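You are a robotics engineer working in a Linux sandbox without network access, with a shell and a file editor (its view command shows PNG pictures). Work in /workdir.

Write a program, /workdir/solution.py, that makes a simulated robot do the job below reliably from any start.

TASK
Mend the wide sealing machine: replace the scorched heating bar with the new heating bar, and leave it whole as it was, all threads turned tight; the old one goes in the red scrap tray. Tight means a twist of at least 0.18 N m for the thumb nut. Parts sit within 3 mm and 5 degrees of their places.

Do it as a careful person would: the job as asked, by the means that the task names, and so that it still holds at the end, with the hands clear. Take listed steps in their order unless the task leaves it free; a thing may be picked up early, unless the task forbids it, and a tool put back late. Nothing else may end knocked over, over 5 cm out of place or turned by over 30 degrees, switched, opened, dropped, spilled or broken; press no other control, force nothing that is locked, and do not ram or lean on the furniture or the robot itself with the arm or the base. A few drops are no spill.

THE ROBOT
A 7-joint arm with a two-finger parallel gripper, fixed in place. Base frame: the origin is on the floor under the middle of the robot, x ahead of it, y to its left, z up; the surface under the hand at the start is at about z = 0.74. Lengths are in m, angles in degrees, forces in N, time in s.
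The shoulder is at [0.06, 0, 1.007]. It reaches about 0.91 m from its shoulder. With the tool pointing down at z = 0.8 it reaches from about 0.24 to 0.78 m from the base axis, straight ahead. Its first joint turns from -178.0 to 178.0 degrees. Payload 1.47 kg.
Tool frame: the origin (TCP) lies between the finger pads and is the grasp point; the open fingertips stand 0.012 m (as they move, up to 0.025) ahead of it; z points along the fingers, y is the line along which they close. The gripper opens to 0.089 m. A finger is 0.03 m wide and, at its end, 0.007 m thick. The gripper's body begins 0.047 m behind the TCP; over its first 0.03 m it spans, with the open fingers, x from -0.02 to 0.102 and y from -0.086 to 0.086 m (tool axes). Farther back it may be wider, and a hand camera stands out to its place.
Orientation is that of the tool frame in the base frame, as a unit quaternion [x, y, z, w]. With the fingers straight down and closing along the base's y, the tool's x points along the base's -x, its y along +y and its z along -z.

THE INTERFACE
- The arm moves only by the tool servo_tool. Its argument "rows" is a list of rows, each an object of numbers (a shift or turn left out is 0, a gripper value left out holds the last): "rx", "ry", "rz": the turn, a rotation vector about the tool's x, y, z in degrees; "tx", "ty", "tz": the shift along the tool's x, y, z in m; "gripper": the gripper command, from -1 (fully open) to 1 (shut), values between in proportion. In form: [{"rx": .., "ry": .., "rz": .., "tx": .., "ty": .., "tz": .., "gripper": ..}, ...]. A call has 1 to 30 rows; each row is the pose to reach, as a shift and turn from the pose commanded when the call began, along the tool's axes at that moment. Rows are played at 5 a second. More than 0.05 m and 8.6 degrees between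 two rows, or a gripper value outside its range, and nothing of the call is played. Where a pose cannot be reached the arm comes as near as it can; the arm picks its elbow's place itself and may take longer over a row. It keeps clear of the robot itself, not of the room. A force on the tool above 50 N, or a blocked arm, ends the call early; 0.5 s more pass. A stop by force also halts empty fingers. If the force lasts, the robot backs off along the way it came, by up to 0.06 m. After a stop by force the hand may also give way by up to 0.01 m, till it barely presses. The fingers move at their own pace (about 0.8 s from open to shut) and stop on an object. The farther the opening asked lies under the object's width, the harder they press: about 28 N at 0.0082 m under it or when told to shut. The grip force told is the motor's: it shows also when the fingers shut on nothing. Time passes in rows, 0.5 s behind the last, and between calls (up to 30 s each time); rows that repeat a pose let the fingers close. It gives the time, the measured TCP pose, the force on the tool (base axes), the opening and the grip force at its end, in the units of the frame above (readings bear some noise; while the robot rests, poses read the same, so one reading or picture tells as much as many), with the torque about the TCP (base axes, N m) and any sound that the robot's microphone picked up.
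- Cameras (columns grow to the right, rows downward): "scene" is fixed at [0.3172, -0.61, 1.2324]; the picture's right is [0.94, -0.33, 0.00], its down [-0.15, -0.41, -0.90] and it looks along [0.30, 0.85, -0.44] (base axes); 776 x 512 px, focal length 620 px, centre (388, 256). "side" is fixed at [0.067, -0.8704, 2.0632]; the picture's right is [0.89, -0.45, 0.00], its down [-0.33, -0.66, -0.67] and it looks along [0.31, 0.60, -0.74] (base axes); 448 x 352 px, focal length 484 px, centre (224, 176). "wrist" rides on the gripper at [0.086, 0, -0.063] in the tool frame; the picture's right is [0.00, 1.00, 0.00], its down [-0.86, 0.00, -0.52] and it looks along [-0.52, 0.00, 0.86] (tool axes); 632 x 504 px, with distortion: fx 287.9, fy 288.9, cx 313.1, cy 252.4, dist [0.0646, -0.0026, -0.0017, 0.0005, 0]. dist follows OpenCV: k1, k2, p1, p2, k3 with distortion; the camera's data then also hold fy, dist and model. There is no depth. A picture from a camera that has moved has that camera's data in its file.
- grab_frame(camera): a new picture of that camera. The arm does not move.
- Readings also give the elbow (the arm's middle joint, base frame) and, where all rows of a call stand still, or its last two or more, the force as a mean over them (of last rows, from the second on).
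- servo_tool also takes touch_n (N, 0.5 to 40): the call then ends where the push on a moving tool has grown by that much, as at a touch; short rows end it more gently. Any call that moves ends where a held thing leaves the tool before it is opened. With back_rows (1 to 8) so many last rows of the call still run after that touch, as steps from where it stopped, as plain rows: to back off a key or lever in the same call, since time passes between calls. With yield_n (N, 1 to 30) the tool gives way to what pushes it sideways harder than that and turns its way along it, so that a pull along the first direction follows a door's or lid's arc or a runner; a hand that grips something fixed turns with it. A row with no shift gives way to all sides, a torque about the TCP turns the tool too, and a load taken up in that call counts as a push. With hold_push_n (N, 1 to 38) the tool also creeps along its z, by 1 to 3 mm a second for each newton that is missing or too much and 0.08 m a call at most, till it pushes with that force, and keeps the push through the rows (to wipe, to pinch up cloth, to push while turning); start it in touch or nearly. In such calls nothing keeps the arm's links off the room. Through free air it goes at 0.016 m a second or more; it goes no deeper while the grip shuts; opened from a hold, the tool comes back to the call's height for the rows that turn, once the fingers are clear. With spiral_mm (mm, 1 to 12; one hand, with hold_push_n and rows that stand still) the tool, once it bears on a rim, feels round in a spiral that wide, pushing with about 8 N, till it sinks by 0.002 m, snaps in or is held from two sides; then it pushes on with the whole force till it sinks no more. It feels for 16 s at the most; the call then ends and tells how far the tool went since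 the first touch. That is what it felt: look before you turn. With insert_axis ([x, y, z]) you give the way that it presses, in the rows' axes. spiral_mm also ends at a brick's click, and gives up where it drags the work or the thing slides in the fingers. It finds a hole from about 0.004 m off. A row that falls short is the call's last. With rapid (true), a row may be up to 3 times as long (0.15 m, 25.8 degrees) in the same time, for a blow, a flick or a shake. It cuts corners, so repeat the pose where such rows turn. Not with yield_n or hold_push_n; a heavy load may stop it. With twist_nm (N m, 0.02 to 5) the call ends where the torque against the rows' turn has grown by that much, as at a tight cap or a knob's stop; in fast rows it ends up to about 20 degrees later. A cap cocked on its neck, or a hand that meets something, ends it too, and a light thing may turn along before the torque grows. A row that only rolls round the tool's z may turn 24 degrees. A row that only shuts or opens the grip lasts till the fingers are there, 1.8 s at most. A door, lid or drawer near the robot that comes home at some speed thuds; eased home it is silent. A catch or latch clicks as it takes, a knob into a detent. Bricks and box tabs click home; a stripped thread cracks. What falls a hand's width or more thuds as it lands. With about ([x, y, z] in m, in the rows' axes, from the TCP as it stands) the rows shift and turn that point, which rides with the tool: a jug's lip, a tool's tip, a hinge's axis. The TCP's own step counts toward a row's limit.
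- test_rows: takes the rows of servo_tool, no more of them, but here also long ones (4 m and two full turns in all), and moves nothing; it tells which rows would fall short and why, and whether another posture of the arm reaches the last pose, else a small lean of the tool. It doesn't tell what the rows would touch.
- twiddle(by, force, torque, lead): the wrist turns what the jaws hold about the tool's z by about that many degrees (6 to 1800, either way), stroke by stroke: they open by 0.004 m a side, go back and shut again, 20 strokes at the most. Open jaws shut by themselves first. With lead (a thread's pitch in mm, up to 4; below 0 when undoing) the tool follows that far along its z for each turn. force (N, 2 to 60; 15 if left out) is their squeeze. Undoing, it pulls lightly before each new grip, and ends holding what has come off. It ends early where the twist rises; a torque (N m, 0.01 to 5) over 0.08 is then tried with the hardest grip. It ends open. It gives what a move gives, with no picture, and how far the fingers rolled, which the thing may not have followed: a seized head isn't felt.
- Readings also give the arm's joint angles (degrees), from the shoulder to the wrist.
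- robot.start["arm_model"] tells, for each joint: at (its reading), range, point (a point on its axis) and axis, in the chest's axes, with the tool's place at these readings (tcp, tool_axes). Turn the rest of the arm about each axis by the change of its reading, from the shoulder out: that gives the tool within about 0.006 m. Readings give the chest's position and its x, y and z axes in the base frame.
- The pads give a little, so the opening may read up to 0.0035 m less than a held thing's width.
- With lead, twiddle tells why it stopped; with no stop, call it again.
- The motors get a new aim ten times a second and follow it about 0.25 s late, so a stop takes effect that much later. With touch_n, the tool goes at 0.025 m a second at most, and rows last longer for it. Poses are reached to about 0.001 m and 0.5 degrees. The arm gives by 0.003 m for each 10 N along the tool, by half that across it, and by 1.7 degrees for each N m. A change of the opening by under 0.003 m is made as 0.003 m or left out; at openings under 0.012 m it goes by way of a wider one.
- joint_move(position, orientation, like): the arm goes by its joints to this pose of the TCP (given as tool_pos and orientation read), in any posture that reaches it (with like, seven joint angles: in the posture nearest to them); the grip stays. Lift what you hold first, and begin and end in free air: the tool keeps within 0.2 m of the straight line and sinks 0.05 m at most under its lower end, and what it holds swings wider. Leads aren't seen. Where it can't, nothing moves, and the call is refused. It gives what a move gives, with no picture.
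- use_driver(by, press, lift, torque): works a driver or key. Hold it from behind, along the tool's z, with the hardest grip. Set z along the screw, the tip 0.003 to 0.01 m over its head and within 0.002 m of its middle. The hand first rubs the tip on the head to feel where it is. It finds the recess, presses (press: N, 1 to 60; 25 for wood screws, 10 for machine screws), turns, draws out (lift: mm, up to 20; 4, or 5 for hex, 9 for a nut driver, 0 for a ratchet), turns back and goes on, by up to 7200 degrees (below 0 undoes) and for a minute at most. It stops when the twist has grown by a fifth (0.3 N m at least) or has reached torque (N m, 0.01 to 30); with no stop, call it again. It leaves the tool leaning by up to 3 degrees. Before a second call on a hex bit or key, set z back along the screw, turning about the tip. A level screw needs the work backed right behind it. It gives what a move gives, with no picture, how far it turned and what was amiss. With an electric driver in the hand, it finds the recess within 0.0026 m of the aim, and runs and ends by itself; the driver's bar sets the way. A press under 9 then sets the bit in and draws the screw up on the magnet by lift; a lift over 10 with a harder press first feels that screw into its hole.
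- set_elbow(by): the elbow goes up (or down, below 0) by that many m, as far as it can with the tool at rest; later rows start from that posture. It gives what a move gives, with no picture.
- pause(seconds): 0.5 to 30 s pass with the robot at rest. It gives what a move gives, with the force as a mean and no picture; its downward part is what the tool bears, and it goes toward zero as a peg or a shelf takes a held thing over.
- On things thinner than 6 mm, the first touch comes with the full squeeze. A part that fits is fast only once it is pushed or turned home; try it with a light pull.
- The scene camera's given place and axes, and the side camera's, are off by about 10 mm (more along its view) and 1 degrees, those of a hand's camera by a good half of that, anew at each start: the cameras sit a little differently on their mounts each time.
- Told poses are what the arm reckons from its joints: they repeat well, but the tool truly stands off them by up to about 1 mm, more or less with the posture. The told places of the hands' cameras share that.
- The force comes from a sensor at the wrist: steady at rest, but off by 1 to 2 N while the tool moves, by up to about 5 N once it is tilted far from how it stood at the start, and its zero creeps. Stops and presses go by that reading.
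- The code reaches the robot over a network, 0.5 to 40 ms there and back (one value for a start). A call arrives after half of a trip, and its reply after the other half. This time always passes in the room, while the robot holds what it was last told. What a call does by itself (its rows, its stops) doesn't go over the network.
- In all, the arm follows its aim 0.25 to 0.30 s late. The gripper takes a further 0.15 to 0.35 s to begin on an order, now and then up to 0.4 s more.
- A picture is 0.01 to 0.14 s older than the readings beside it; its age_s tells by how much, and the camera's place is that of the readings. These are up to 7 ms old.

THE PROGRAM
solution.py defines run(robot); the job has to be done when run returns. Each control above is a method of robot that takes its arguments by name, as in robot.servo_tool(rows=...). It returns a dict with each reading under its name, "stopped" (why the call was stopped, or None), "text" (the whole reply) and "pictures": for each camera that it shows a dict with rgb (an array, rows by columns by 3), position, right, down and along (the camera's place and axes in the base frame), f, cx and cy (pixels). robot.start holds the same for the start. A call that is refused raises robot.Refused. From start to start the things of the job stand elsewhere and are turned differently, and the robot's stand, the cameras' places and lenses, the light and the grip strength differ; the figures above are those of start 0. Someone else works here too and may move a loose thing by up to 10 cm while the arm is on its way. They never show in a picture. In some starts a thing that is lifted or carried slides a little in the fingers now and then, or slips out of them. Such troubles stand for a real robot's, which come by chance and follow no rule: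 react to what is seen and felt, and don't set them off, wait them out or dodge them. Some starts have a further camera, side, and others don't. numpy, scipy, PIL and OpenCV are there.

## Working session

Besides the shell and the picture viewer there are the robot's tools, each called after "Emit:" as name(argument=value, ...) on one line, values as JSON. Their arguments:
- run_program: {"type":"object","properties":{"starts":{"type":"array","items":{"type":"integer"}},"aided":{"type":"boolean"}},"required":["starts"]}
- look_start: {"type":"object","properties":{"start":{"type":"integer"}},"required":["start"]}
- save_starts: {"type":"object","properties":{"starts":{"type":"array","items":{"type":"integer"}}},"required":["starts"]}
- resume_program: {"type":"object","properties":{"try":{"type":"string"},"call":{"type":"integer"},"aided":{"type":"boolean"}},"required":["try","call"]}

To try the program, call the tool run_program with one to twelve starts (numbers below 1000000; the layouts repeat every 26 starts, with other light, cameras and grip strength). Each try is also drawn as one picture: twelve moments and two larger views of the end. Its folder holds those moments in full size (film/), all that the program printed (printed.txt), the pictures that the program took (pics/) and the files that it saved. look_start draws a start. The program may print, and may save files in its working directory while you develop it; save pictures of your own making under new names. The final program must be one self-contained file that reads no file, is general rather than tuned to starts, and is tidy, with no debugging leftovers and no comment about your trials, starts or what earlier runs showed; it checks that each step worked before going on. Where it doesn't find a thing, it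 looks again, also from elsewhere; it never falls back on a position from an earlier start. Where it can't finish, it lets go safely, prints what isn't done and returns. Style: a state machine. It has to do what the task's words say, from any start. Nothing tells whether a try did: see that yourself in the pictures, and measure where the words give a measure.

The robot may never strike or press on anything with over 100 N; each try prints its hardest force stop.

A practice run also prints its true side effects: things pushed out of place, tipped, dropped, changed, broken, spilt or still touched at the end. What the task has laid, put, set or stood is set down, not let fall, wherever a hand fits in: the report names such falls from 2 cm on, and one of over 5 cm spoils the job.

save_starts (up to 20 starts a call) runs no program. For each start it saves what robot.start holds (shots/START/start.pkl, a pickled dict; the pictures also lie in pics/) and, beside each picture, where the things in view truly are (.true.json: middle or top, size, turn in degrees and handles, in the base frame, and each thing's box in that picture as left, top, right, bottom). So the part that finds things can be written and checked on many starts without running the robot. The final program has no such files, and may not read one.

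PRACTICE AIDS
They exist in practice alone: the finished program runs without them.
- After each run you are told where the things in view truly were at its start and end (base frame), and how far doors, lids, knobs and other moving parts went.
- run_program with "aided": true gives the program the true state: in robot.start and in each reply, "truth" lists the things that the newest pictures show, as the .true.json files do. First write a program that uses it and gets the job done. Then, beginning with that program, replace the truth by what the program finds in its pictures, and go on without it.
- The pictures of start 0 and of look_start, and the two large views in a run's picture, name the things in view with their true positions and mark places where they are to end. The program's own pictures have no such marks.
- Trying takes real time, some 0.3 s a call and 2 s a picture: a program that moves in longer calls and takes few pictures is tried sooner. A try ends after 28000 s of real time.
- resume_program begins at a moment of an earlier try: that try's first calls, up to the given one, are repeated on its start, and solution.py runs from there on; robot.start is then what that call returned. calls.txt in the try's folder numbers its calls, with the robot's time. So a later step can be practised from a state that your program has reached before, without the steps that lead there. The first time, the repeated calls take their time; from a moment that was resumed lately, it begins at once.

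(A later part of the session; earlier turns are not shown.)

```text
   !! 705 2851.5 [0.6325, -0.2911, 1.0222] 0.0887  {'out of reach, approached as far as the arm can': 'row 1 (row 1: joint 1 at its end (1 is at the shoulder); short by 0.014 m and 0.0 degrees)'}
Not done: the old bar in the scrap tray; the new bar on the studs; both thumb nuts tight; the last inspection
real 4734 calls 706 sim 2852.6

start 104: the program ran to its end; ended at 1442 s after 752 calls; force stops 0; side effects: none; picture: runs/022_start104/film.png
truly, at the start (base frame, m): new heating bar middle [0.53, -0.106, 0.746], turned -8.0 degrees; thumb nut middle [0.53, 0.198, 0.817], turned -90.0 degrees; thumb nut middle [0.53, -0.038, 0.817], turned -90.0 degrees; scorched heating bar middle [0.53, 0.08, 0.801], turned -90.0 degrees; scrap tray top [0.59, 0.35, 0.744], turned -90.0 degrees; press bar middle [0.649, 0.08, 0.908], turned to 100.0 degrees (shut 0.0, open 100.0)
truly, at the end (base frame, m): new heating bar middle [0.53, 0.08, 0.801], turned -90.0 degrees; thumb nut middle [0.53, 0.198, 0.817], turned 31.0 degrees; thumb nut middle [0.53, -0.038, 0.817], turned -29.0 degrees; scorched heating bar middle [0.592, 0.351, 0.75], turned 1.0 degrees; scrap tray top [0.59, 0.35, 0.744], turned -90.0 degrees; press bar middle [0.649, 0.08, 0.908], turned to 100.0 degrees (shut 0.0, open 100.0); leaflet middle [0.861, 0.031, 0.873], turned -86.0 degrees; red scrap tray middle [0.59, 0.35, 0.754], turned -90.0 degrees; bar rest middle [0.58, -0.195, 0.746], turned 0.0 degrees
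truly, parts that move: press bar turns from 0 (shut) to 100 (open) degrees: 100 at the start, 100 to 100 on the way, 100 at the end
   !! 81 160.3 [0.4204, 0.0101, 0.8605] 0.0384  {'heard': 'thud'}
DROP 82 park_nut [-0.111 -0.069  0.121]
park_nut: the held thing has left the fingers
DROP 175 scrap_old_bar [-0.106  0.035  0.143]
scrap_old_bar: the held thing has left the fingers
   !! 208 430.9 [0.5522, 0.3478, 0.8835] 0.0357  {'heard': 'thud'}
DROP 209 scrap_old_bar [0.023 0.267 0.144]
scrap_old_bar: the held thing has left the fingers
DROP 250 seat_new_bar [ 0.063 -0.196  0.146]
seat_new_bar: the held thing has left the fingers
DROP 270 seat_new_bar [-0.045 -0.06   0.145]
seat_new_bar: the held thing has left the fingers
take_nut: a thumb nut has gone from its place
   !! 345 650.4 [0.5151, -0.0313, 0.8597] 0.0387  {'heard': 'thud'}
DROP 346 start_nut [-0.016 -0.111  0.12 ]
start_nut: the held thing has left the fingers
DROP 384 start_nut [-0.    -0.119  0.12 ]
start_nut: the held thing has left the fingers
move_nut: the fingers have no good hold on what they were to take
move_nut: the fingers have no good hold on what they were to take
move_nut: the fingers have no good hold on what they were to take
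move_nut: the fingers have no good hold on what they were to take
move_nut: the fingers have no good hold on what they were to take
move_nut: the fingers have no good hold on what they were to take
move_nut: the fingers have no good hold on what they were to take
move_nut: something is in the fingers' way
move_nut: something is in the fingers' way
move_nut: something is in the fingers' way
move_nut: something is in the fingers' way
move_nut: something is in the fingers' way
move_nut: something is in the fingers' way
Thumb nut 1 is tight at 0.33 N m.
take_nut: a thumb nut has gone from its place
Thumb nut 2 is tight at 0.33 N m.
Done: the old bar is in the scrap tray, the new one is in its place, and both nuts are tight.
real 1862 calls 752 sim 1441.6

start 105: the program ran to its end; ended at 1015 s after 520 calls; force stops 0; side effects: none; picture: runs/022_start105/film.png
truly, at the start (base frame, m): new heating bar middle [0.598, -0.202, 0.758], turned -29.0 degrees; thumb nut middle [0.53, 0.198, 0.817], turned -90.0 degrees; thumb nut middle [0.53, -0.038, 0.817], turned -90.0 degrees; scorched heating bar middle [0.53, 0.08, 0.801], turned -90.0 degrees; scrap tray top [0.59, 0.35, 0.744], turned -90.0 degrees; press bar middle [0.649, 0.08, 0.908], turned to 100.0 degrees (shut 0.0, open 100.0); red scrap tray middle [0.59, 0.35, 0.754], turned -90.0 degrees
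truly, at the end (base frame, m): new heating bar middle [0.53, 0.081, 0.801], turned -90.0 degrees; thumb nut middle [0.53, 0.198, 0.817], turned 52.0 degrees; thumb nut middle [0.53, -0.038, 0.817], turned -161.0 degrees; scorched heating bar middle [0.589, 0.348, 0.75], turned -1.0 degrees; scrap tray top [0.59, 0.35, 0.744], turned -90.0 degrees; press bar middle [0.649, 0.08, 0.908], turned to 100.0 degrees (shut 0.0, open 100.0); leaflet middle [0.849, 0.007, 0.873], turned -93.0 degrees; red scrap tray middle [0.59, 0.35, 0.754], turned -90.0 degrees; bar rest middle [0.58, -0.195, 0.746], turned 0.0 degrees
truly, parts that move: press bar turns from 0 (shut) to 100 (open) degrees: 100 at the start, 100 to 100 on the way, 100 at the end
   !! 80 157.2 [0.4211, 0.0098, 0.8605] 0.0383  {'heard': 'thud'}
DROP 81 park_nut [-0.109 -0.069  0.121]
park_nut: the held thing has left the fingers
   !! 153 324.4 [0.4201, 0.1499, 0.7899] 0.0 stopped in row 4: the held thing left the tool; the commanded pose is  
park_nut: the held thing has left the fingers
DROP 191 scrap_old_bar [-0.104  0.036  0.142]
scrap_old_bar: the held thing has left the fingers
DROP 247 seat_new_bar [-0.14  -0.168  0.146]
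seat_new_bar: the held thing has left the fingers
DROP 268 seat_new_bar [-0.02  -0.035  0.142]
seat_new_bar: the held thing has left the fingers
DROP 319 start_nut [-0.108 -0.068  0.121]
start_nut: the held thing has left the fingers
DROP 351 start_nut [ 0.001 -0.117  0.121]
start_nut: the held thing has left the fingers
Thumb nut 1 is tight at 0.34 N m.
Thumb nut 2 is tight at 0.35 N m.
Done: the old bar is in the scrap tray, the new one is in its place, and both nuts are tight.
real 1250 calls 520 sim 1014.5

start 106: the program ran to its end; ended at 1125 s after 559 calls; force stops 0; side effects: none; picture: runs/022_start106/film.png
truly, at the start (base frame, m): new heating bar middle [0.553, -0.216, 0.755], turned -148.0 degrees; thumb nut middle [0.53, 0.148, 0.817], turned -90.0 degrees; thumb nut middle [0.53, -0.088, 0.817], turned -90.0 degrees; scorched heating bar middle [0.53, 0.03, 0.801], turned -90.0 degrees; scrap tray top [0.59, 0.3, 0.744], turned -90.0 degrees; press bar middle [0.649, 0.03, 0.908], turned to 100.0 degrees (shut 0.0, open 100.0); red scrap tray middle [0.59, 0.3, 0.754], turned -90.0 degrees
truly, at the end (base frame, m): new heating bar middle [0.512, -0.221, 0.752], turned -158.0 degrees; thumb nut middle [0.42, 0.1, 0.75], turned -116.0 degrees; thumb nut middle [0.42, 0.029, 0.75], turned -20.0 degrees; scorched heating bar middle [0.549, 0.305, 0.763], turned 9.0 degrees; scrap tray top [0.578, 0.345, 0.744], turned -81.0 degrees; red scrap tray middle [0.578, 0.345, 0.754], turned -81.0 degrees; press bar middle [0.649, 0.03, 0.908], turned to 100.0 degrees (shut 0.0, open 100.0)
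truly, parts that move: press bar turns from 0 (shut) to 100 (open) degrees: 100 at the start, 100 to 100 on the way, 100 at the end
DROP 80 park_nut [-0.07  -0.117  0.121]
park_nut: the held thing has left the fingers
   !! 189 382.4 [0.5038, 0.2996, 0.8821] 0.0356  {'heard': 'thud'}
DROP 190 scrap_old_bar [-0.025  0.27   0.141]
scrap_old_bar: the held thing has left the fingers
take_bar: the heating bar isn't where it was
DROP 220 scrap_old_bar [-0.079  0.268  0.146]
scrap_old_bar: the held thing has left the fingers
   !! 261 495.4 [0.4813, -0.1923, 0.8813] 0.0364  {'heard': 'thud'}
DROP 262 seat_new_bar [-0.05  -0.222  0.142]
seat_new_bar: the held thing has left the fingers
   !! 297 609.5 [0.4455, 0.2994, 0.8811] 0.0356  {'heard': 'thud'}
DROP 298 seat_new_bar [-0.084  0.27   0.142]
seat_new_bar: the held thing has left the fingers
take_bar: the fingers have no good hold on what they were to take
take_bar: the fingers have no good hold on what they were to take
take_bar: the fingers have no good hold on what they were to take
take_bar: the heating bar isn't where it was
take_bar: the fingers have no good hold on what they were to take
take_bar: the fingers have no good hold on what they were to take
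take_bar: the fingers have no good hold on what they were to take
take_bar: the fingers have no good hold on what they were to take
take_bar: the fingers have no good hold on what they were to take
take_bar: the fingers have no good hold on what they were to take
take_bar: the fingers have no good hold on what they were to take
take_bar: the fingers have no good hold on what they were to take
take_bar: the fingers have no good hold on what they were to take
take_bar: the fingers have no good hold on what they were to take
take_bar: the fingers have no good hold on what they were to take
take_bar: the fingers have no good hold on what they were to take
take_bar: the fingers have no good hold on what they were to take
take_bar: the fingers have no good hold on what they were to take
take_bar: the fingers have no good hold on what they were to take
take_bar: the fingers have no good hold on what they were to take
Not done: the new bar on the studs; both thumb nuts tight; the last inspection
real 1397 calls 559 sim 1125.0

start 107: the program ran to its end; ended at 1064 s after 550 calls; force stops 0; side effects: none; picture: runs/022_start107/film.png
truly, at the start (base frame, m): new heating bar middle [0.496, -0.249, 0.758], turned 160.0 degrees; thumb nut middle [0.53, 0.148, 0.817], turned -90.0 degrees; thumb nut middle [0.53, -0.088, 0.817], turned -90.0 degrees; scorched heating bar middle [0.53, 0.03, 0.801], turned -90.0 degrees; scrap tray top [0.59, 0.3, 0.744], turned -90.0 degrees; press bar middle [0.649, 0.03, 0.908], turned to 100.0 degrees (shut 0.0, open 100.0); leaflet middle [0.778, -0.036, 0.873], turned -90.0 degrees; bar rest middle [0.58, -0.242, 0.746], turned 0.0 degrees
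truly, at the end (base frame, m): new heating bar middle [0.53, 0.03, 0.801], turned -90.0 degrees; thumb nut middle [0.42, 0.101, 0.75], turned -115.0 degrees; thumb nut middle [0.497, -0.073, 0.802], turned -59.0 degrees; scorched heating bar middle [0.587, 0.302, 0.75], turned 1.0 degrees; scrap tray top [0.59, 0.3, 0.744], turned -90.0 degrees; red scrap tray middle [0.59, 0.3, 0.754], turned -90.0 degrees; press bar middle [0.649, 0.03, 0.908], turned to 100.0 degrees (shut 0.0, open 100.0)
truly, parts that move: press bar turns from 0 (shut) to 100 (open) degrees: 100 at the start, 100 to 100 on the way, 100 at the end
rt by 0.006 m and 0.0 degrees)'}
find_nut: a thumb nut wasn't found
   !! 341 683.9 [0.558, -0.4284, 1.0474] 0.0888  {'out of reach, approached as far as the arm can': 'row 2 (row 2: the arm is stretched; short by 0.006 m and 0.0 degrees)'}
find_nut: a thumb nut wasn't found
   !! 378 767.8 [0.5543, 0.4308, 1.0528] 0.0888  {'out of reach, approached as far as the arm can': 'row 3 (row 3: the arm is stretched; short by 0.018 m and 0.0 degrees)'}
find_nut: a thumb nut wasn't found
   !! 421 863.9 [0.5804, -0.3881, 1.0608] 0.0888  {'out of reach, approached as far as the arm can': 'row 3 (row 3: the arm is stretched; short by 0.009 m and 0.0 degrees)'}
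find_nut: the arm didn't get to [ 0.582 -0.46   0.87 ] (None)
find_nut: the arm didn't get to [ 0.521 -0.493  0.98 ] (None)
find_nut: the arm didn't get to [ 0.459 -0.526  0.87 ] (None)
find_nut: the arm didn't get to [ 0.397 -0.559  0.87 ] (None)
find_nut: the arm didn't get to [ 0.335 -0.591  0.87 ] (None)
find_nut: the arm didn't get to [ 0.273 -0.624  0.87 ] (None)
find_nut: the arm didn't get to [ 0.211 -0.657  0.87 ] (None)
find_nut: the arm didn't get to [ 0.149 -0.69   0.87 ] (None)
find_nut: the arm didn't get to [ 0.077 -0.675  0.98 ] (None)
find_nut: the arm didn't get to [ 0.005 -0.672  0.87 ] (None)
find_nut: the arm didn't get to [-0.067 -0.667  0.87 ] (None)
find_nut: the arm didn't get to [-0.139 -0.662  0.87 ] (None)
find_nut: the arm didn't get to [-0.201 -0.622  0.98 ] (None)
find_nut: the arm didn't get to [-0.264 -0.582  0.87 ] (None)
find_nut: the arm didn't get to [-0.326 -0.542  0.87 ] (None)
find_nut: the arm didn't get to [-0.389 -0.503  0.87 ] (None)
find_nut: the arm didn't get to [-0.451 -0.463  0.87 ] (None)
find_nut: the arm didn't get to [-0.486 -0.397  0.98 ] (None)
   !! 546 1060.4 [0.546, 0.3694, 1.0207] 0.0888  {'out of reach, approached as far as the arm can': 'row 3 (row 3: joint 1 at its end (1 is at the shoulder); short by 0.024 m and 0.0 degrees)'}
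   !! 547 1061.2 [0.5457, 0.3695, 1.0212] 0.0888  {'out of reach, approached as far as the arm can': 'row 1 (row 1: joint 1 at its end (1 is at the shoulder); short by 0.032 m and 0.0 degrees)'}
find_nut: the arm didn't get to [0.557 0.432 1.02 ] (None)
   !! 549 1062.9 [0.5463, 0.3682, 1.024] 0.0888  {'out of reach, approached as far as the arm can': 'row 1 (row 1: joint 1 at its end (1 is at the shoulder); short by 0.013 m and 0.0 degrees)'}
Not done: both thumb nuts tight; the last inspection
real 1684 calls 550 sim 1064.0

start 108: the program ran to its end; ended at 450 s after 278 calls; force stops 0; side effects: none; picture: runs/022_start108/film.png
truly, at the start (base frame, m): new heating bar middle [0.675, -0.254, 0.753], turned -21.0 degrees; thumb nut middle [0.63, 0.098, 0.817], turned -90.0 degrees; thumb nut middle [0.63, -0.138, 0.817], turned -90.0 degrees; scorched heating bar middle [0.63, -0.02, 0.801], turned -90.0 degrees; scrap tray top [0.69, 0.25, 0.744], turned -90.0 degrees; press bar middle [0.749, -0.02, 0.908], turned to 100.0 degrees (shut 0.0, open 100.0)
truly, at the end (base frame, m): 
truly, parts that move: press bar turns from 0 (shut) to 100 (open) degrees: 100 at the start, 100 to 100 on the way, 100 at the end
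arm can': "row 4 (row 4: the arm would meet the robot's body; short by 0.019 m and 0.0 degrees)"}
   !! 222 378.1 [0.2625, 0.3723, 0.8833] 0.06  {'out of reach, approached as far as the arm can': "row 1 (row 1: the arm would meet the robot's body; short by 0.016 m and 0.0 degrees)"}
find_nut: the arm didn't get to [0.262 0.381 0.869] (None)
   !! 234 400.1 [0.2633, 0.2178, 0.9077] 0.06  {'out of reach, approached as far as the arm can': "row 3 (row 3: the arm would meet the robot's body; short by 0.038 m and 0.0 degrees)"}
   !! 235 400.9 [0.2633, 0.2178, 0.9067] 0.06  {'out of reach, approached as far as the arm can': "row 1 (row 1: the arm would meet the robot's body; short by 0.037 m and 0.0 degrees)"}
find_nut: the arm didn't get to [0.262 0.218 0.869] (None)
   !! 239 405.3 [0.263, 0.2627, 0.9085] 0.06  {'out of reach, approached as far as the arm can': "row 3 (row 3: the arm would meet the robot's body; short by 0.015 m and 0.0 degrees)"}
   !! 240 406.0 [0.2635, 0.2635, 0.9078] 0.06  {'out of reach, approached as far as the arm can': "row 1 (row 1: the arm would meet the robot's body; short by 0.022 m and 0.0 degrees)"}
find_nut: the arm didn't get to [0.263 0.288 0.869] (None)
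   !! 244 410.4 [0.2628, 0.3116, 0.9024] 0.06  {'out of reach, approached as far as the arm can': "row 3 (row 3: the arm would meet the robot's body; short by 0.007 m and 0.0 degrees)"}
   !! 245 411.1 [0.2627, 0.3135, 0.9006] 0.06  {'out of reach, approached as far as the arm can': "row 1 (row 1: the arm would meet the robot's body; short by 0.037 m and 0.0 degrees)"}
find_nut: the arm didn't get to [0.263 0.333 0.869] (None)
   !! 249 415.7 [0.2628, 0.3744, 0.8829] 0.06  {'out of reach, approached as far as the arm can': "row 4 (row 4: the arm would meet the robot's body; short by 0.016 m and 0.0 degrees)"}
   !! 250 416.5 [0.2627, 0.3775, 0.8799] 0.06  {'out of reach, approached as far as the arm can': "row 1 (row 1: the arm would meet the robot's body; short by 0.012 m and 0.0 degrees)"}
find_nut: the arm didn't get to [0.262 0.383 0.869] (None)
find_nut: the arm didn't get to [0.262 0.447 0.869] (None)
find_nut: the arm didn't get to [0.262 0.511 0.869] (None)
find_nut: the arm didn't get to [0.263 0.575 0.869] (None)
find_nut: the arm didn't get to [0.228 0.629 0.979] (None)
find_nut: the arm didn't get to [0.193 0.683 0.869] (None)
Not done: the old bar in the scrap tray; the new bar on the studs; both thumb nuts tight; the last inspection
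real 691 calls 278 sim 449.7

start 109: the program ran to its end; ended at 2377 s after 655 calls; force stops 0; side effects: seal bar old was dropped, not set down; picture: runs/022_start109/film.png
truly, at the start (base frame, m): new heating bar middle [0.671, -0.013, 0.746], turned -6.0 degrees; thumb nut middle [0.63, 0.298, 0.817], turned -90.0 degrees; thumb nut middle [0.63, 0.062, 0.817], turned -90.0 degrees; scorched heating bar middle [0.63, 0.18, 0.801], turned -90.0 degrees; scrap tray top [0.69, 0.45, 0.744], turned -90.0 degrees; soy cracker pack middle [0.579, -0.253, 0.767], turned -16.0 degrees; soy cracker pack middle [0.579, -0.334, 0.767], turned -53.0 degrees; shrimp cracker pack middle [0.66, -0.253, 0.767], turned 95.0 degrees; bar rest middle [0.68, -0.095, 0.746], turned 0.0 degrees; seaweed cracker pack middle [0.66, -0.334, 0.767], turned 58.0 degrees; seaweed cracker pack middle [0.579, -0.415, 0.767], turned -90.0 degrees; soy cracker pack middle [0.741, -0.253, 0.767], turned -154.0 degrees; soy cracker pack middle [0.66, -0.415, 0.767], turned 21.0 degrees; seaweed cracker pack middle [0.741, -0.334, 0.767], turned 169.0 degrees
truly, at the end (base frame, m): new heating bar middle [0.671, -0.013, 0.746], turned -6.0 degrees; thumb nut middle [0.52, 0.25, 0.75], turned -114.0 degrees; thumb nut middle [0.52, 0.11, 0.75], turned 168.0 degrees; scorched heating bar middle [0.561, 0.176, 0.752], turned -84.0 degrees; scrap tray top [0.69, 0.45, 0.744], turned -90.0 degrees; red scrap tray middle [0.69, 0.45, 0.754], turned -90.0 degrees; press bar middle [0.749, 0.18, 0.908], turned to 100.0 degrees (shut 0.0, open 100.0); leaflet middle [0.968, 0.273, 0.873], turned -89.0 degrees
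truly, parts that move: press bar turns from 0 (shut) to 100 (open) degrees: 100 at the start, 100 to 100 on the way, 100 at the end
746, -0.2312, 1.0191] 0.0888  {'out of reach, approached as far as the arm can': 'row 20 (row 20: joint 1 at its end (1 is at the shoulder); short by 0.005 m and 0.0 degrees)'}
take_bar: the arm didn't get to [ 0.675 -0.237  1.02 ] (None)
   !! 579 2124.7 [0.6731, -0.231, 1.0241] 0.0888  {'out of reach, approached as far as the arm can': 'row 1 (row 1: joint 1 at its end (1 is at the shoulder); short by 0.012 m and 0.0 degrees)'}
   !! 598 2219.3 [0.6746, -0.2304, 1.0187] 0.0888  {'out of reach, approached as far as the arm can': 'row 20 (row 20: joint 1 at its end (1 is at the shoulder); short by 0.006 m and 0.0 degrees)'}
take_bar: the arm didn't get to [ 0.675 -0.237  1.02 ] (None)
   !! 601 2222.1 [0.6733, -0.2312, 1.0243] 0.0888  {'out of reach, approached as far as the arm can': 'row 1 (row 1: joint 1 at its end (1 is at the shoulder); short by 0.012 m and 0.0 degrees)'}
   !! 620 2319.8 [0.6731, -0.2325, 1.0199] 0.0888  {'out of reach, approached as far as the arm can': 'row 20 (row 20: joint 1 at its end (1 is at the shoulder); short by 0.003 m and 0.0 degrees)'}
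take_bar: the old heating bar wasn't found
   !! 626 2341.9 [0.5084, 0.4816, 1.0426] 0.0888  {'out of reach, approached as far as the arm can': 'row 2 (row 2: the arm is stretched; short by 0.008 m and 0.0 degrees)'}
   !! 627 2342.8 [0.5089, 0.4821, 1.0013] 0.0888  {'out of reach, approached as far as the arm can': 'row 2 (row 2: joint 4 at its end (1 is at the shoulder); short by 0.022 m and 0.0 degrees)'}
   !! 631 2348.0 [0.5816, 0.3885, 1.0204] 0.0888  {'out of reach, approached as far as the arm can': 'row 1 (row 1: joint 4 at its end (1 is at the shoulder); short by 0.026 m and 0.0 degrees)'}
   !! 632 2349.6 [0.5824, 0.3855, 1.0203] 0.0888  {'out of reach, approached as far as the arm can': 'row 1 (row 1: joint 4 at its end (1 is at the shoulder); short by 0.034 m and 0.0 degrees)'}
take_bar: the arm didn't get to [0.546 0.209 1.02 ] (None)
   !! 634 2351.9 [0.5811, 0.3844, 1.0587] 0.0888  {'out of reach, approached as far as the arm can': 'row 3 (row 3: the arm is stretched; short by 0.012 m and 0.0 degrees)'}
take_bar: the arm didn't get to [0.583 0.385 1.02 ] (None)
take_bar: the arm didn't get to [0.583 0.385 1.02 ] (None)
take_bar: the arm didn't get to [0.583 0.385 1.02 ] (None)
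take_bar: the arm didn't get to [0.583 0.385 1.02 ] (None)
Not done: the old bar in the scrap tray; the new bar on the studs; both thumb nuts tight; the last inspection
real 4045 calls 655 sim 2377.2

start 110: the program ran to its end; ended at 3167 s after 757 calls; force stops 0; side effects: seal nut is still touched; seal bar old was dropped, not set down; picture: runs/022_start110/film.png
truly, at the start (base frame, m): new heating bar middle [0.61, -0.149, 0.75], turned -133.0 degrees; thumb nut middle [0.53, 0.198, 0.817], turned -90.0 degrees; thumb nut middle [0.53, -0.038, 0.817], turned -90.0 degrees; scorched heating bar middle [0.53, 0.08, 0.801], turned -90.0 degrees; scrap tray top [0.59, 0.35, 0.744], turned -90.0 degrees; red scrap tray middle [0.59, 0.35, 0.754], turned -90.0 degrees; press bar middle [0.649, 0.08, 0.908], turned to 100.0 degrees (shut 0.0, open 100.0)
truly, at the end (base frame, m): new heating bar middle [0.61, -0.149, 0.75], turned -133.0 degrees; thumb nut middle [0.42, 0.149, 0.75], turned -118.0 degrees; thumb nut middle [0.154, -0.016, 0.753], turned 168.0 degrees; scorched heating bar middle [0.484, 0.078, 0.752], turned -92.0 degrees; scrap tray top [0.59, 0.35, 0.744], turned -90.0 degrees; red scrap tray middle [0.59, 0.35, 0.754], turned -90.0 degrees; press bar middle [0.649, 0.08, 0.908], turned to 100.0 degrees (shut 0.0, open 100.0)
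truly, parts that move: press bar turns from 0 (shut) to 100 (open) degrees: 100 at the start, 100 to 100 on the way, 100 at the end
r wasn't found
   !! 514 1953.1 [0.5075, 0.4834, 1.0471] 0.0883  {'out of reach, approached as far as the arm can': 'row 2 (row 2: the arm is stretched; short by 0.006 m and 0.0 degrees)'}
take_bar: the old heating bar wasn't found
   !! 538 2082.2 [0.5089, 0.4836, 1.0451] 0.0883  {'out of reach, approached as far as the arm can': 'row 2 (row 2: the arm is stretched; short by 0.008 m and 0.0 degrees)'}
take_bar: the old heating bar wasn't found
   !! 562 2210.1 [0.5068, 0.4834, 1.0473] 0.0883  {'out of reach, approached as far as the arm can': 'row 2 (row 2: the arm is stretched; short by 0.006 m and 0.0 degrees)'}
take_bar: the old heating bar wasn't found
   !! 586 2332.3 [0.5073, 0.4831, 1.0453] 0.0883  {'out of reach, approached as far as the arm can': 'row 2 (row 2: the arm is stretched; short by 0.007 m and 0.0 degrees)'}
take_bar: the old heating bar wasn't found
   !! 610 2455.7 [0.5076, 0.4833, 1.0463] 0.0883  {'out of reach, approached as far as the arm can': 'row 2 (row 2: the arm is stretched; short by 0.007 m and 0.0 degrees)'}
take_bar: the old heating bar wasn't found
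   !! 634 2576.7 [0.5081, 0.4841, 1.0442] 0.0883  {'out of reach, approached as far as the arm can': 'row 2 (row 2: the arm is stretched; short by 0.008 m and 0.0 degrees)'}
take_bar: the old heating bar wasn't found
   !! 660 2714.6 [0.5076, 0.4838, 1.0457] 0.0883  {'out of reach, approached as far as the arm can': 'row 2 (row 2: the arm is stretched; short by 0.007 m and 0.0 degrees)'}
take_bar: the old heating bar wasn't found
   !! 684 2836.3 [0.5078, 0.4835, 1.0454] 0.0883  {'out of reach, approached as far as the arm can': 'row 2 (row 2: the arm is stretched; short by 0.007 m and 0.0 degrees)'}
take_bar: the old heating bar wasn't found
   !! 708 2961.6 [0.5068, 0.4838, 1.0452] 0.0883  {'out of reach, approached as far as the arm can': 'row 2 (row 2: the arm is stretched; short by 0.007 m and 0.0 degrees)'}
take_bar: the old heating bar wasn't found
   !! 732 3065.2 [0.5078, 0.4829, 1.0466] 0.0883  {'out of reach, approached as far as the arm can': 'row 2 (row 2: the arm is stretched; short by 0.007 m and 0.0 degrees)'}
take_bar: the old heating bar wasn't found
   !! 756 3166.1 [0.5092, 0.4828, 1.0458] 0.0883  {'out of reach, approached as far as the arm can': 'row 2 (row 2: the arm is stretched; short by 0.008 m and 0.0 degrees)'}
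Not done: the old bar in the scrap tray; the new bar on the studs; both thumb nuts tight; the last inspection
real 5490 calls 757 sim 3167.4

start 111: the program ran to its end; ended at 471 s after 470 calls; force stops 0; side effects: none; picture: runs/022_start111/film.png
truly, at the start (base frame, m): new heating bar middle [0.722, -0.069, 0.756], turned 166.0 degrees; thumb nut middle [0.63, 0.298, 0.817], turned -90.0 degrees; thumb nut middle [0.63, 0.062, 0.817], turned -90.0 degrees; scorched heating bar middle [0.63, 0.18, 0.801], turned -90.0 degrees; scrap tray top [0.69, 0.45, 0.744], turned -90.0 degrees; press bar middle [0.749, 0.18, 0.908], turned to 100.0 degrees (shut 0.0, open 100.0); soy cracker pack middle [0.579, -0.253, 0.767], turned -16.0 degrees; bar rest middle [0.68, -0.095, 0.746], turned 0.0 degrees
truly, at the end (base frame, m): new heating bar middle [0.722, -0.069, 0.756], turned 166.0 degrees; thumb nut middle [0.63, 0.298, 0.817], turned -90.0 degrees; thumb nut middle [0.63, 0.062, 0.817], turned -90.0 degrees; scorched heating bar middle [0.63, 0.18, 0.801], turned -90.0 degrees; scrap tray top [0.69, 0.45, 0.744], turned -90.0 degrees; press bar middle [0.749, 0.18, 0.908], turned to 100.0 degrees (shut 0.0, open 100.0); red scrap tray middle [0.69, 0.45, 0.754], turned -90.0 degrees; leaflet middle [0.969, 0.18, 0.873], turned -90.0 degrees; bar rest middle [0.68, -0.095, 0.746], turned 0.0 degrees
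truly, parts that move: press bar turns from 0 (shut) to 100 (open) degrees: 100 at the start, 100 to 100 on the way, 100 at the end
  {'out of reach, approached as far as the arm can': 'row 1 (row 1: joint 1 at its end (1 is at the shoulder); short by 0.013 m and 0.0 degrees)'}
   !! 394 394.6 [0.6332, 0.2113, 1.0167] 0.06  {'out of reach, approached as far as the arm can': 'row 5 (row 5: joint 1 at its end (1 is at the shoulder); short by 0.011 m and 3.0 degrees)'}
calibrate: the arm didn't get to [0.633 0.222 1.017] (None)
   !! 397 397.2 [0.6326, 0.2113, 1.0209] 0.06  {'out of reach, approached as far as the arm can': 'row 1 (row 1: joint 1 at its end (1 is at the shoulder); short by 0.013 m and 0.0 degrees)'}
   !! 412 413.1 [0.6335, 0.211, 1.0179] 0.06  {'out of reach, approached as far as the arm can': 'row 6 (row 6: joint 1 at its end (1 is at the shoulder); short by 0.011 m and 3.0 degrees)'}
calibrate: the arm didn't get to [0.633 0.222 1.018] (None)
   !! 415 416.4 [0.6328, 0.2104, 1.022] 0.06  {'out of reach, approached as far as the arm can': 'row 1 (row 1: joint 1 at its end (1 is at the shoulder); short by 0.013 m and 0.0 degrees)'}
   !! 430 431.6 [0.6324, 0.2121, 1.0181] 0.06  {'out of reach, approached as far as the arm can': 'row 6 (row 6: joint 1 at its end (1 is at the shoulder); short by 0.009 m and 2.0 degrees)'}
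calibrate: the arm didn't get to [0.632 0.222 1.018] (None)
   !! 433 434.2 [0.6316, 0.2119, 1.022] 0.06  {'out of reach, approached as far as the arm can': 'row 1 (row 1: joint 1 at its end (1 is at the shoulder); short by 0.013 m and 0.0 degrees)'}
   !! 448 449.6 [0.6324, 0.2121, 1.019] 0.06  {'out of reach, approached as far as the arm can': 'row 6 (row 6: joint 1 at its end (1 is at the shoulder); short by 0.01 m and 3.0 degrees)'}
calibrate: the arm didn't get to [0.632 0.222 1.019] (None)
   !! 451 452.2 [0.632, 0.2109, 1.0231] 0.06  {'out of reach, approached as far as the arm can': 'row 1 (row 1: joint 1 at its end (1 is at the shoulder); short by 0.013 m and 0.0 degrees)'}
   !! 466 467.1 [0.6329, 0.2121, 1.0165] 0.06  {'out of reach, approached as far as the arm can': 'row 6 (row 6: joint 1 at its end (1 is at the shoulder); short by 0.011 m and 3.0 degrees)'}
calibrate: the arm didn't get to [0.633 0.222 1.018] (None)
   !! 469 469.7 [0.6321, 0.2111, 1.0207] 0.06  {'out of reach, approached as far as the arm can': 'row 1 (row 1: joint 1 at its end (1 is at the shoulder); short by 0.013 m and 0.0 degrees)'}
Not done: the old bar in the scrap tray; the new bar on the studs; both thumb nuts tight; the last inspection
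real 559 calls 470 sim 471.1

start 112: the program ran to its end; ended at 1047 s after 461 calls; force stops 0; side effects: seal bar old was dropped, not set down; picture: runs/022_start112/film.png
truly, at the start (base frame, m): new heating bar middle [0.677, -0.077, 0.758], turned 7.0 degrees; thumb nut middle [0.63, 0.298, 0.817], turned -90.0 degrees; thumb nut middle [0.63, 0.062, 0.817], turned -90.0 degrees; scorched heating bar middle [0.63, 0.18, 0.801], turned -90.0 degrees; scrap tray top [0.69, 0.45, 0.744], turned -90.0 degrees; press bar middle [0.749, 0.18, 0.908], turned to 100.0 degrees (shut 0.0, open 100.0)
truly, at the end (base frame, m): new heating bar middle [0.677, -0.077, 0.758], turned 7.0 degrees; thumb nut middle [0.52, 0.25, 0.75], turned -121.0 degrees; thumb nut middle [0.521, 0.11, 0.75], turned 175.0 degrees; scorched heating bar middle [0.521, 0.303, 0.777], turned -39.0 degrees; scrap tray top [0.69, 0.45, 0.744], turned -90.0 degrees; press bar middle [0.749, 0.18, 0.908], turned to 100.0 degrees (shut 0.0, open 100.0); red scrap tray middle [0.69, 0.45, 0.754], turned -90.0 degrees
truly, parts that move: press bar turns from 0 (shut) to 100 (open) degrees: 100 at the start, 100 to 100 on the way, 100 at the end
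DROP 89 park_nut [-0.104 -0.076  0.121]
park_nut: the held thing has left the fingers
DROP 188 scrap_old_bar [-0.127  0.234  0.143]
scrap_old_bar: the held thing has left the fingers
take_bar: the heating bar isn't where it was
take_bar: the heating bar isn't where it was
take_bar: the heating bar isn't where it was
take_bar: the heating bar isn't where it was
take_bar: the heating bar isn't where it was
take_bar: the heating bar isn't where it was
take_bar: the heating bar isn't where it was
take_bar: the heating bar isn't where it was
take_bar: the heating bar isn't where it was
take_bar: the heating bar isn't where it was
take_bar: the heating bar isn't where it was
take_bar: the heating bar isn't where it was
take_bar: the heating bar isn't where it was
take_bar: the heating bar isn't where it was
take_bar: the heating bar isn't where it was
take_bar: the heating bar isn't where it was
take_bar: the heating bar isn't where it was
take_bar: the heating bar isn't where it was
take_bar: the heating bar isn't where it was
take_bar: the heating bar isn't where it was
take_bar: the heating bar isn't where it was
take_bar: the heating bar isn't where it was
take_bar: the heating bar isn't where it was
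take_bar: the heating bar isn't where it was
Not done: the old bar in the scrap tray; the new bar on the studs; both thumb nuts tight; the last inspection
real 1757 calls 461 sim 1046.8
```

```bash
cd /workdir; ls; wc -l src/*.py; cat src/a_base.py
```

```text
__pycache__
cal0.py
cal1.py
cal2.py
col.py
crop.py
d1.py
d2.py
dump.py
e1.py
e2.py
e3.py
e4.py
e5.py
e6.py
ed.py
explib.py
fb.py
lg.py
lib.py
mk.sh
mont.py
mv.py
op.py
pics
rs.py
runs
sh.py
shots
snug.py
solution.py
src
src_v1
src_v2
src_v3
start0
t1.py
t2.py
t3.py
t4.py
t5.py
t6.py
t7.py
t8.py
t_col.py
t_nut.py
t_nut2.py
t_park.py
tr.py
v
vis0.py
x1.py
z_stress.py
  279 src/a_base.py
  461 src/b_vision.py
  767 src/c_job.py
   68 src/z_dev.py
 1575 total
"""Replace the scorched heating bar of the wide sealing machine.

A state machine: find the machine, calibrate the hand camera on its thumb nuts, undo and park the nuts,
lay the old bar in the scrap tray, set the new bar on the studs, run the nuts down tight, inspect.
A thing that has been moved or has slipped is looked for and taken again; a fallen nut is stood upright.
Lengths are in m, angles in degrees, forces in N, all in the base frame unless said otherwise.
"""
from dataclasses import dataclass, field, replace
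from itertools import product

import cv2
import numpy as np
from scipy.ndimage import gaussian_filter1d
from scipy.optimize import least_squares
from scipy.spatial.transform import Rotation

UP = np.array([0.0, 0.0, 1.0])
TABLE_GUESS = 0.74

# The parts.
BAR_LENGTH, BAR_WIDTH, BAR_HEIGHT = 0.260, 0.024, 0.012
HOLE_OFFSET, HOLE_RADIUS, SLEEVE_OFFSET = 0.118, 0.00385, 0.100
SLEEVE_THICKNESS, BEVEL = 0.0003, 0.00015
NUT_RADIUS, NUT_HEIGHT, BORE_RADIUS = 0.0135, 0.020, 0.0032
COLLAR_RADIUS, COLLAR_HEIGHT, PITCH, THREAD = 0.008, 0.006, 0.001, 0.006
NUT_LEAN, LEANING_RISE = 46.0, 0.0125    # a nut that rests on the rims of collar and knob: its tilt, its middle's height
TRAY_LENGTH, TRAY_WIDTH, TRAY_RIM, TRAY_FLOOR = 0.300, 0.100, 0.028, 0.004

# The machine: heights over the table, and its outline from the middle of the heating bar.
DECK, SEAT, STUD_TIP, NUT_TOP, PRESS_TOP = 0.050, 0.055, 0.079, 0.087, 0.190
FRONT, PRESS_FRONT, REAR, HALF_WIDTH = -0.030, 0.090, 0.120, 0.150

# The robot.
SHOULDER = np.array([0.06, 0.0, 1.007])
ARM_LENGTH, WRIST_STEP, HAND_LENGTH, NEAREST, WRIST_LIMIT = 0.638, 0.076, 0.247, 0.22, 172.0
FULL_OPENING, FINGERTIP, FINGER_WIDTH = 0.089, 0.025, 0.030
CAMERA = np.array([0.0862, 0.0, -0.063])
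HAND_CORNERS = np.array([[0.11, 0.0, -0.06]] + [[x, y, -0.06] for x in (-0.04, 0.04) for y in (-0.08, 0.08)])

# The way of working.
NUT_GRIP = 0.0095            # TCP over the top of a held nut
BAR_GRIP = 0.0155            # TCP over the top of a held bar
BAR_OFFSET = 0.035           # grip this far from the bar's middle: one hole is then under the camera
NUT_PINCH = np.array([0.002, 0.0, 0.0225])    # the middle of a nut that is being turned over, in the tool's axes
PARKING = -0.11              # loose nuts stand this far behind the bar's place
NUT_OPENING, BAR_OPENING = 0.037, 0.033
NUT_CARRY = STUD_TIP + 0.012    # the underside of a carried nut over the table
BAR_CARRY = STUD_TIP + 0.035    # that of a carried bar, with room for it to droop
TIGHT, TIGHT_ENOUGH = 0.32, 0.24    # N m: the twist aimed at, and the least taken if the pads slip sooner


class Failed(Exception):
    """A step can't be finished."""


def unit(vector):
    return vector / np.linalg.norm(vector)


def level(angle):
    """The level unit vector with this heading."""
    return np.array([np.cos(np.radians(angle)), np.sin(np.radians(angle)), 0.0])


def heading(vector):
    return np.degrees(np.arctan2(vector[1], vector[0]))


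def wrap(angle):
    return (angle + 180.0) % 360.0 - 180.0


def gap(a, b):
    """The level distance between two points."""
    return float(np.linalg.norm((np.asarray(a) - b)[:2]))


def turn_matrix(vector):
    return Rotation.from_rotvec(vector, degrees=True).as_matrix()


def turn_vector(matrix):
    return Rotation.from_matrix(matrix).as_rotvec(degrees=True)


def wrist_angle(position, yaw):
    """Roughly the last joint's angle with the fingers down at this place and yaw."""
    return 180.0 + heading(position - SHOULDER) - yaw


def wrist_yaws(position, yaw, margin=0.0):
    """The unwrapped values of a yaw that the last joint allows at this place."""
    return [y for y in yaw % 360.0 + np.array([-360.0, 0.0, 360.0]) if abs(wrist_angle(position, y)) < WRIST_LIMIT - margin]


def within_reach(position):
    """The nearest place at the same height that the arm reaches with the fingers down."""
    reach = WRIST_STEP + np.sqrt(ARM_LENGTH ** 2 - (position[2] + HAND_LENGTH - SHOULDER[2]) ** 2)
    outward = level(heading(position - SHOULDER))
    distance = gap(position, SHOULDER)
    return position + outward * (np.clip(distance, NEAREST, reach) - distance)


# ---------------------------------------------------------------------------------------------- the arm

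@dataclass(frozen=True)
class Pose:
    """A tool pose: fingers down, leant (a rotation vector), then turned by yaw (unwrapped; at 0 the camera is towards the robot)."""
    position: np.ndarray
    yaw: float
    lean: np.ndarray = field(default_factory=lambda: np.zeros(3))

    @classmethod
    def from_axes(cls, position, axes, near_yaw):
        normal = np.cross(-UP, axes[:, 2])
        sine = np.linalg.norm(normal)
        lean = normal / max(sine, 1e-12) * np.degrees(np.arctan2(sine, -axes[2, 2]))
        yaw = heading(-(turn_matrix(-lean) @ axes)[:, 0])
        return cls(np.array(position, float), near_yaw + wrap(yaw - near_yaw), turn_matrix(-UP * yaw) @ lean)

    @classmethod
    def tipped(cls, position, yaw, tip):
        """A pose leant about the fingers' closing line; a tip above 0 raises the camera."""
        return cls(position, yaw, np.array([0.0, tip, 0.0]))

    @property
    def axes(self):
        return turn_matrix(UP * self.yaw) @ turn_matrix(self.lean) @ np.diag([-1.0, 1.0, -1.0])

    @property
    def overreach(self):
        """How far the pose lies beyond the arm's reach; below 0 if within it."""
        fingers = self.axes[:, 2]
        wrist = self.position - HAND_LENGTH * fingers - SHOULDER
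        return np.linalg.norm(wrist - WRIST_STEP * unit(wrist - (wrist @ fingers) * fingers)) - ARM_LENGTH

    def reachable(self):
        """The pose, with the fingers leant outwards as far as it takes to reach it."""
        pose = self
        for _ in range(12):
            if pose.overreach > 0:
                pose = pose.turned(2.0 * level(heading(self.position - SHOULDER) - 90), self.position)
        return pose

    def shifted(self, shift):
        return replace(self, position=self.position + shift)

    def at_height(self, z):
        return self.shifted(UP * (z - self.position[2]))

    def raised(self, z):
        """The nearest pose at this height that the arm reaches."""
        return replace(self, position=within_reach(self.at_height(z).position)).reachable()

    def turned(self, rotation, about):
        """The pose after a turn (rotation vector) about a point."""
        matrix = turn_matrix(rotation)
        return Pose.from_axes(about + matrix @ (self.position - about), matrix @ self.axes, self.yaw + rotation[2])

    def towards(self, other, share):
        return Pose(self.position + share * (other.position - self.position),
                    self.yaw + share * (other.yaw - self.yaw), self.lean + share * (other.lean - self.lean))


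class Arm:
    """Moves in base-frame poses, and keeps track of the pose that the robot was last told."""

    def __init__(self, robot):
        self.robot = robot
        self.reply = robot.start
        self.offset, self.pictures = np.zeros(3), 0
        self.aim = self.pose
        self.holding = False

    def picture(self):
        """A picture of the hand camera. Its told place also trims the constant offset of the tool's readings."""
        picture = self.robot.grab_frame(camera="wrist")["pictures"]["wrist"]
        self.pictures += 1
        change = (picture["position"] - self.pose.axes @ CAMERA - self.pose.position) / self.pictures
        self.offset = self.offset + change
        self.aim = self.aim.shifted(change)
        return picture

    @property
    def pose(self):
        position = self.reply["tool_pos"] + self.offset
        near_yaw = wrist_angle(position, self.reply["joint angles"][6])
        return Pose.from_axes(position, Rotation.from_quat(self.reply["orientation"]).as_matrix(), near_yaw)

    @property
    def twist(self):
        """The torque on the tool about the vertical; above 0 while it tightens a nut."""
        return self.reply["ft_torque"][2]

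    @property
    def opening(self):
        return self.reply["grip_width"]

    @property
    def squeezing(self):
        return self.reply["finger_force"] > 3.0

    def play(self, steps, **options):
        """Plays (pose, opening or None) steps as the rows of one call; returns why it stopped, or None."""
        axes, width, rows = self.aim.axes, self.opening, []
        for pose, opening in steps:
            values = np.r_[axes.T @ (pose.position - self.aim.position), turn_vector(axes.T @ pose.axes)]
            rows.append(dict(zip(("tx", "ty", "tz", "rx", "ry", "rz"), np.round(values, 6).tolist())))
            if opening is not None:
                rows[-1]["gripper"] = float(np.clip(1.0 - 2.0 * opening / FULL_OPENING, -1.0, 1.0))
        self.reply = self.robot.servo_tool(rows=rows, **options)
        stopped = self.reply["stopped"]
        self.aim = steps[-1][0]
        if stopped or "hold_push_n" in options or np.linalg.norm(self.aim.position - self.pose.position) > 0.015:
            self.aim = self.pose
        if self.holding and (self.opening < 0.008 or "left the tool" in (stopped or "")):
            self.holding = False
            raise Failed("the held thing has left the fingers")
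        if self.holding and self.opening > width + 0.003:
            raise Failed("the held thing has been prised askew in the fingers")
        return stopped

    def glide(self, goal, step=0.04, opening=None, rest=1, **options):
        """A straight move, in as many calls as it takes; returns why it stopped, or None."""
        start = self.aim
        turn = abs(goal.yaw - start.yaw) + np.linalg.norm(goal.lean - start.lean)
        count = int(max(1, np.ceil(np.linalg.norm(goal.position - start.position) / step), np.ceil(turn / 8.0)))
        steps = [(start.towards(goal, (i + 1) / count), opening) for i in range(count)] + [(goal, opening)] * rest
        for first in range(0, len(steps), 30):
            stopped = self.play(steps[first:first + 30], **options)
            if stopped:
                return stopped
        return None

    def go(self, goal, step=0.04, opening=None):
        """A move through free air that has to arrive."""
        for _ in range(2):
            stopped = self.glide(goal, step, opening)
            if np.linalg.norm(self.pose.position - goal.position) < 0.004 and abs(self.pose.yaw - goal.yaw) < 3:
                self.aim = self.aim.towards(self.pose, 0.3)
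                return
            if stopped and "force" in stopped:
                break
        raise Failed(f"the arm didn't get to {np.round(goal.position, 3)} ({stopped})")

    def travel(self, goal, height, step=0.04, opening=None):
        """Up to a height, across, and down to the goal."""
        height = max(height, goal.position[2])
        if self.aim.position[2] < height - 0.003:
            self.go(self.aim.raised(height), step)
        self.go(goal.raised(height), step, opening)
        if height > goal.position[2] + 0.001:
            self.go(goal, step)

    def feel_to(self, goal, force, slack=0.0015):
        """A slow move that ends at a touch; tells whether the goal was reached."""
        for _ in range(3):
            before = self.pose.position
            stopped = self.glide(goal, step=0.004, touch_n=force)
            if not stopped or np.linalg.norm(self.pose.position - goal.position) < slack:
                return True
            if np.linalg.norm(self.pose.position - before) < 0.001:
                break
        return False

    def grips(self, width):
        return -0.0035 < self.opening - width < 0.0015

    def take(self, width):
        """Shuts the fingers on a loose thing of this width."""
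        self.play([(self.aim, 0.0), (self.aim, None)])
        if not self.grips(width):
            raise Failed("the fingers have no good hold on what they were to take")
        self.holding = True

    def release(self, opening):
        self.holding = False
        self.play([(self.aim, opening), (self.aim, None)])
```

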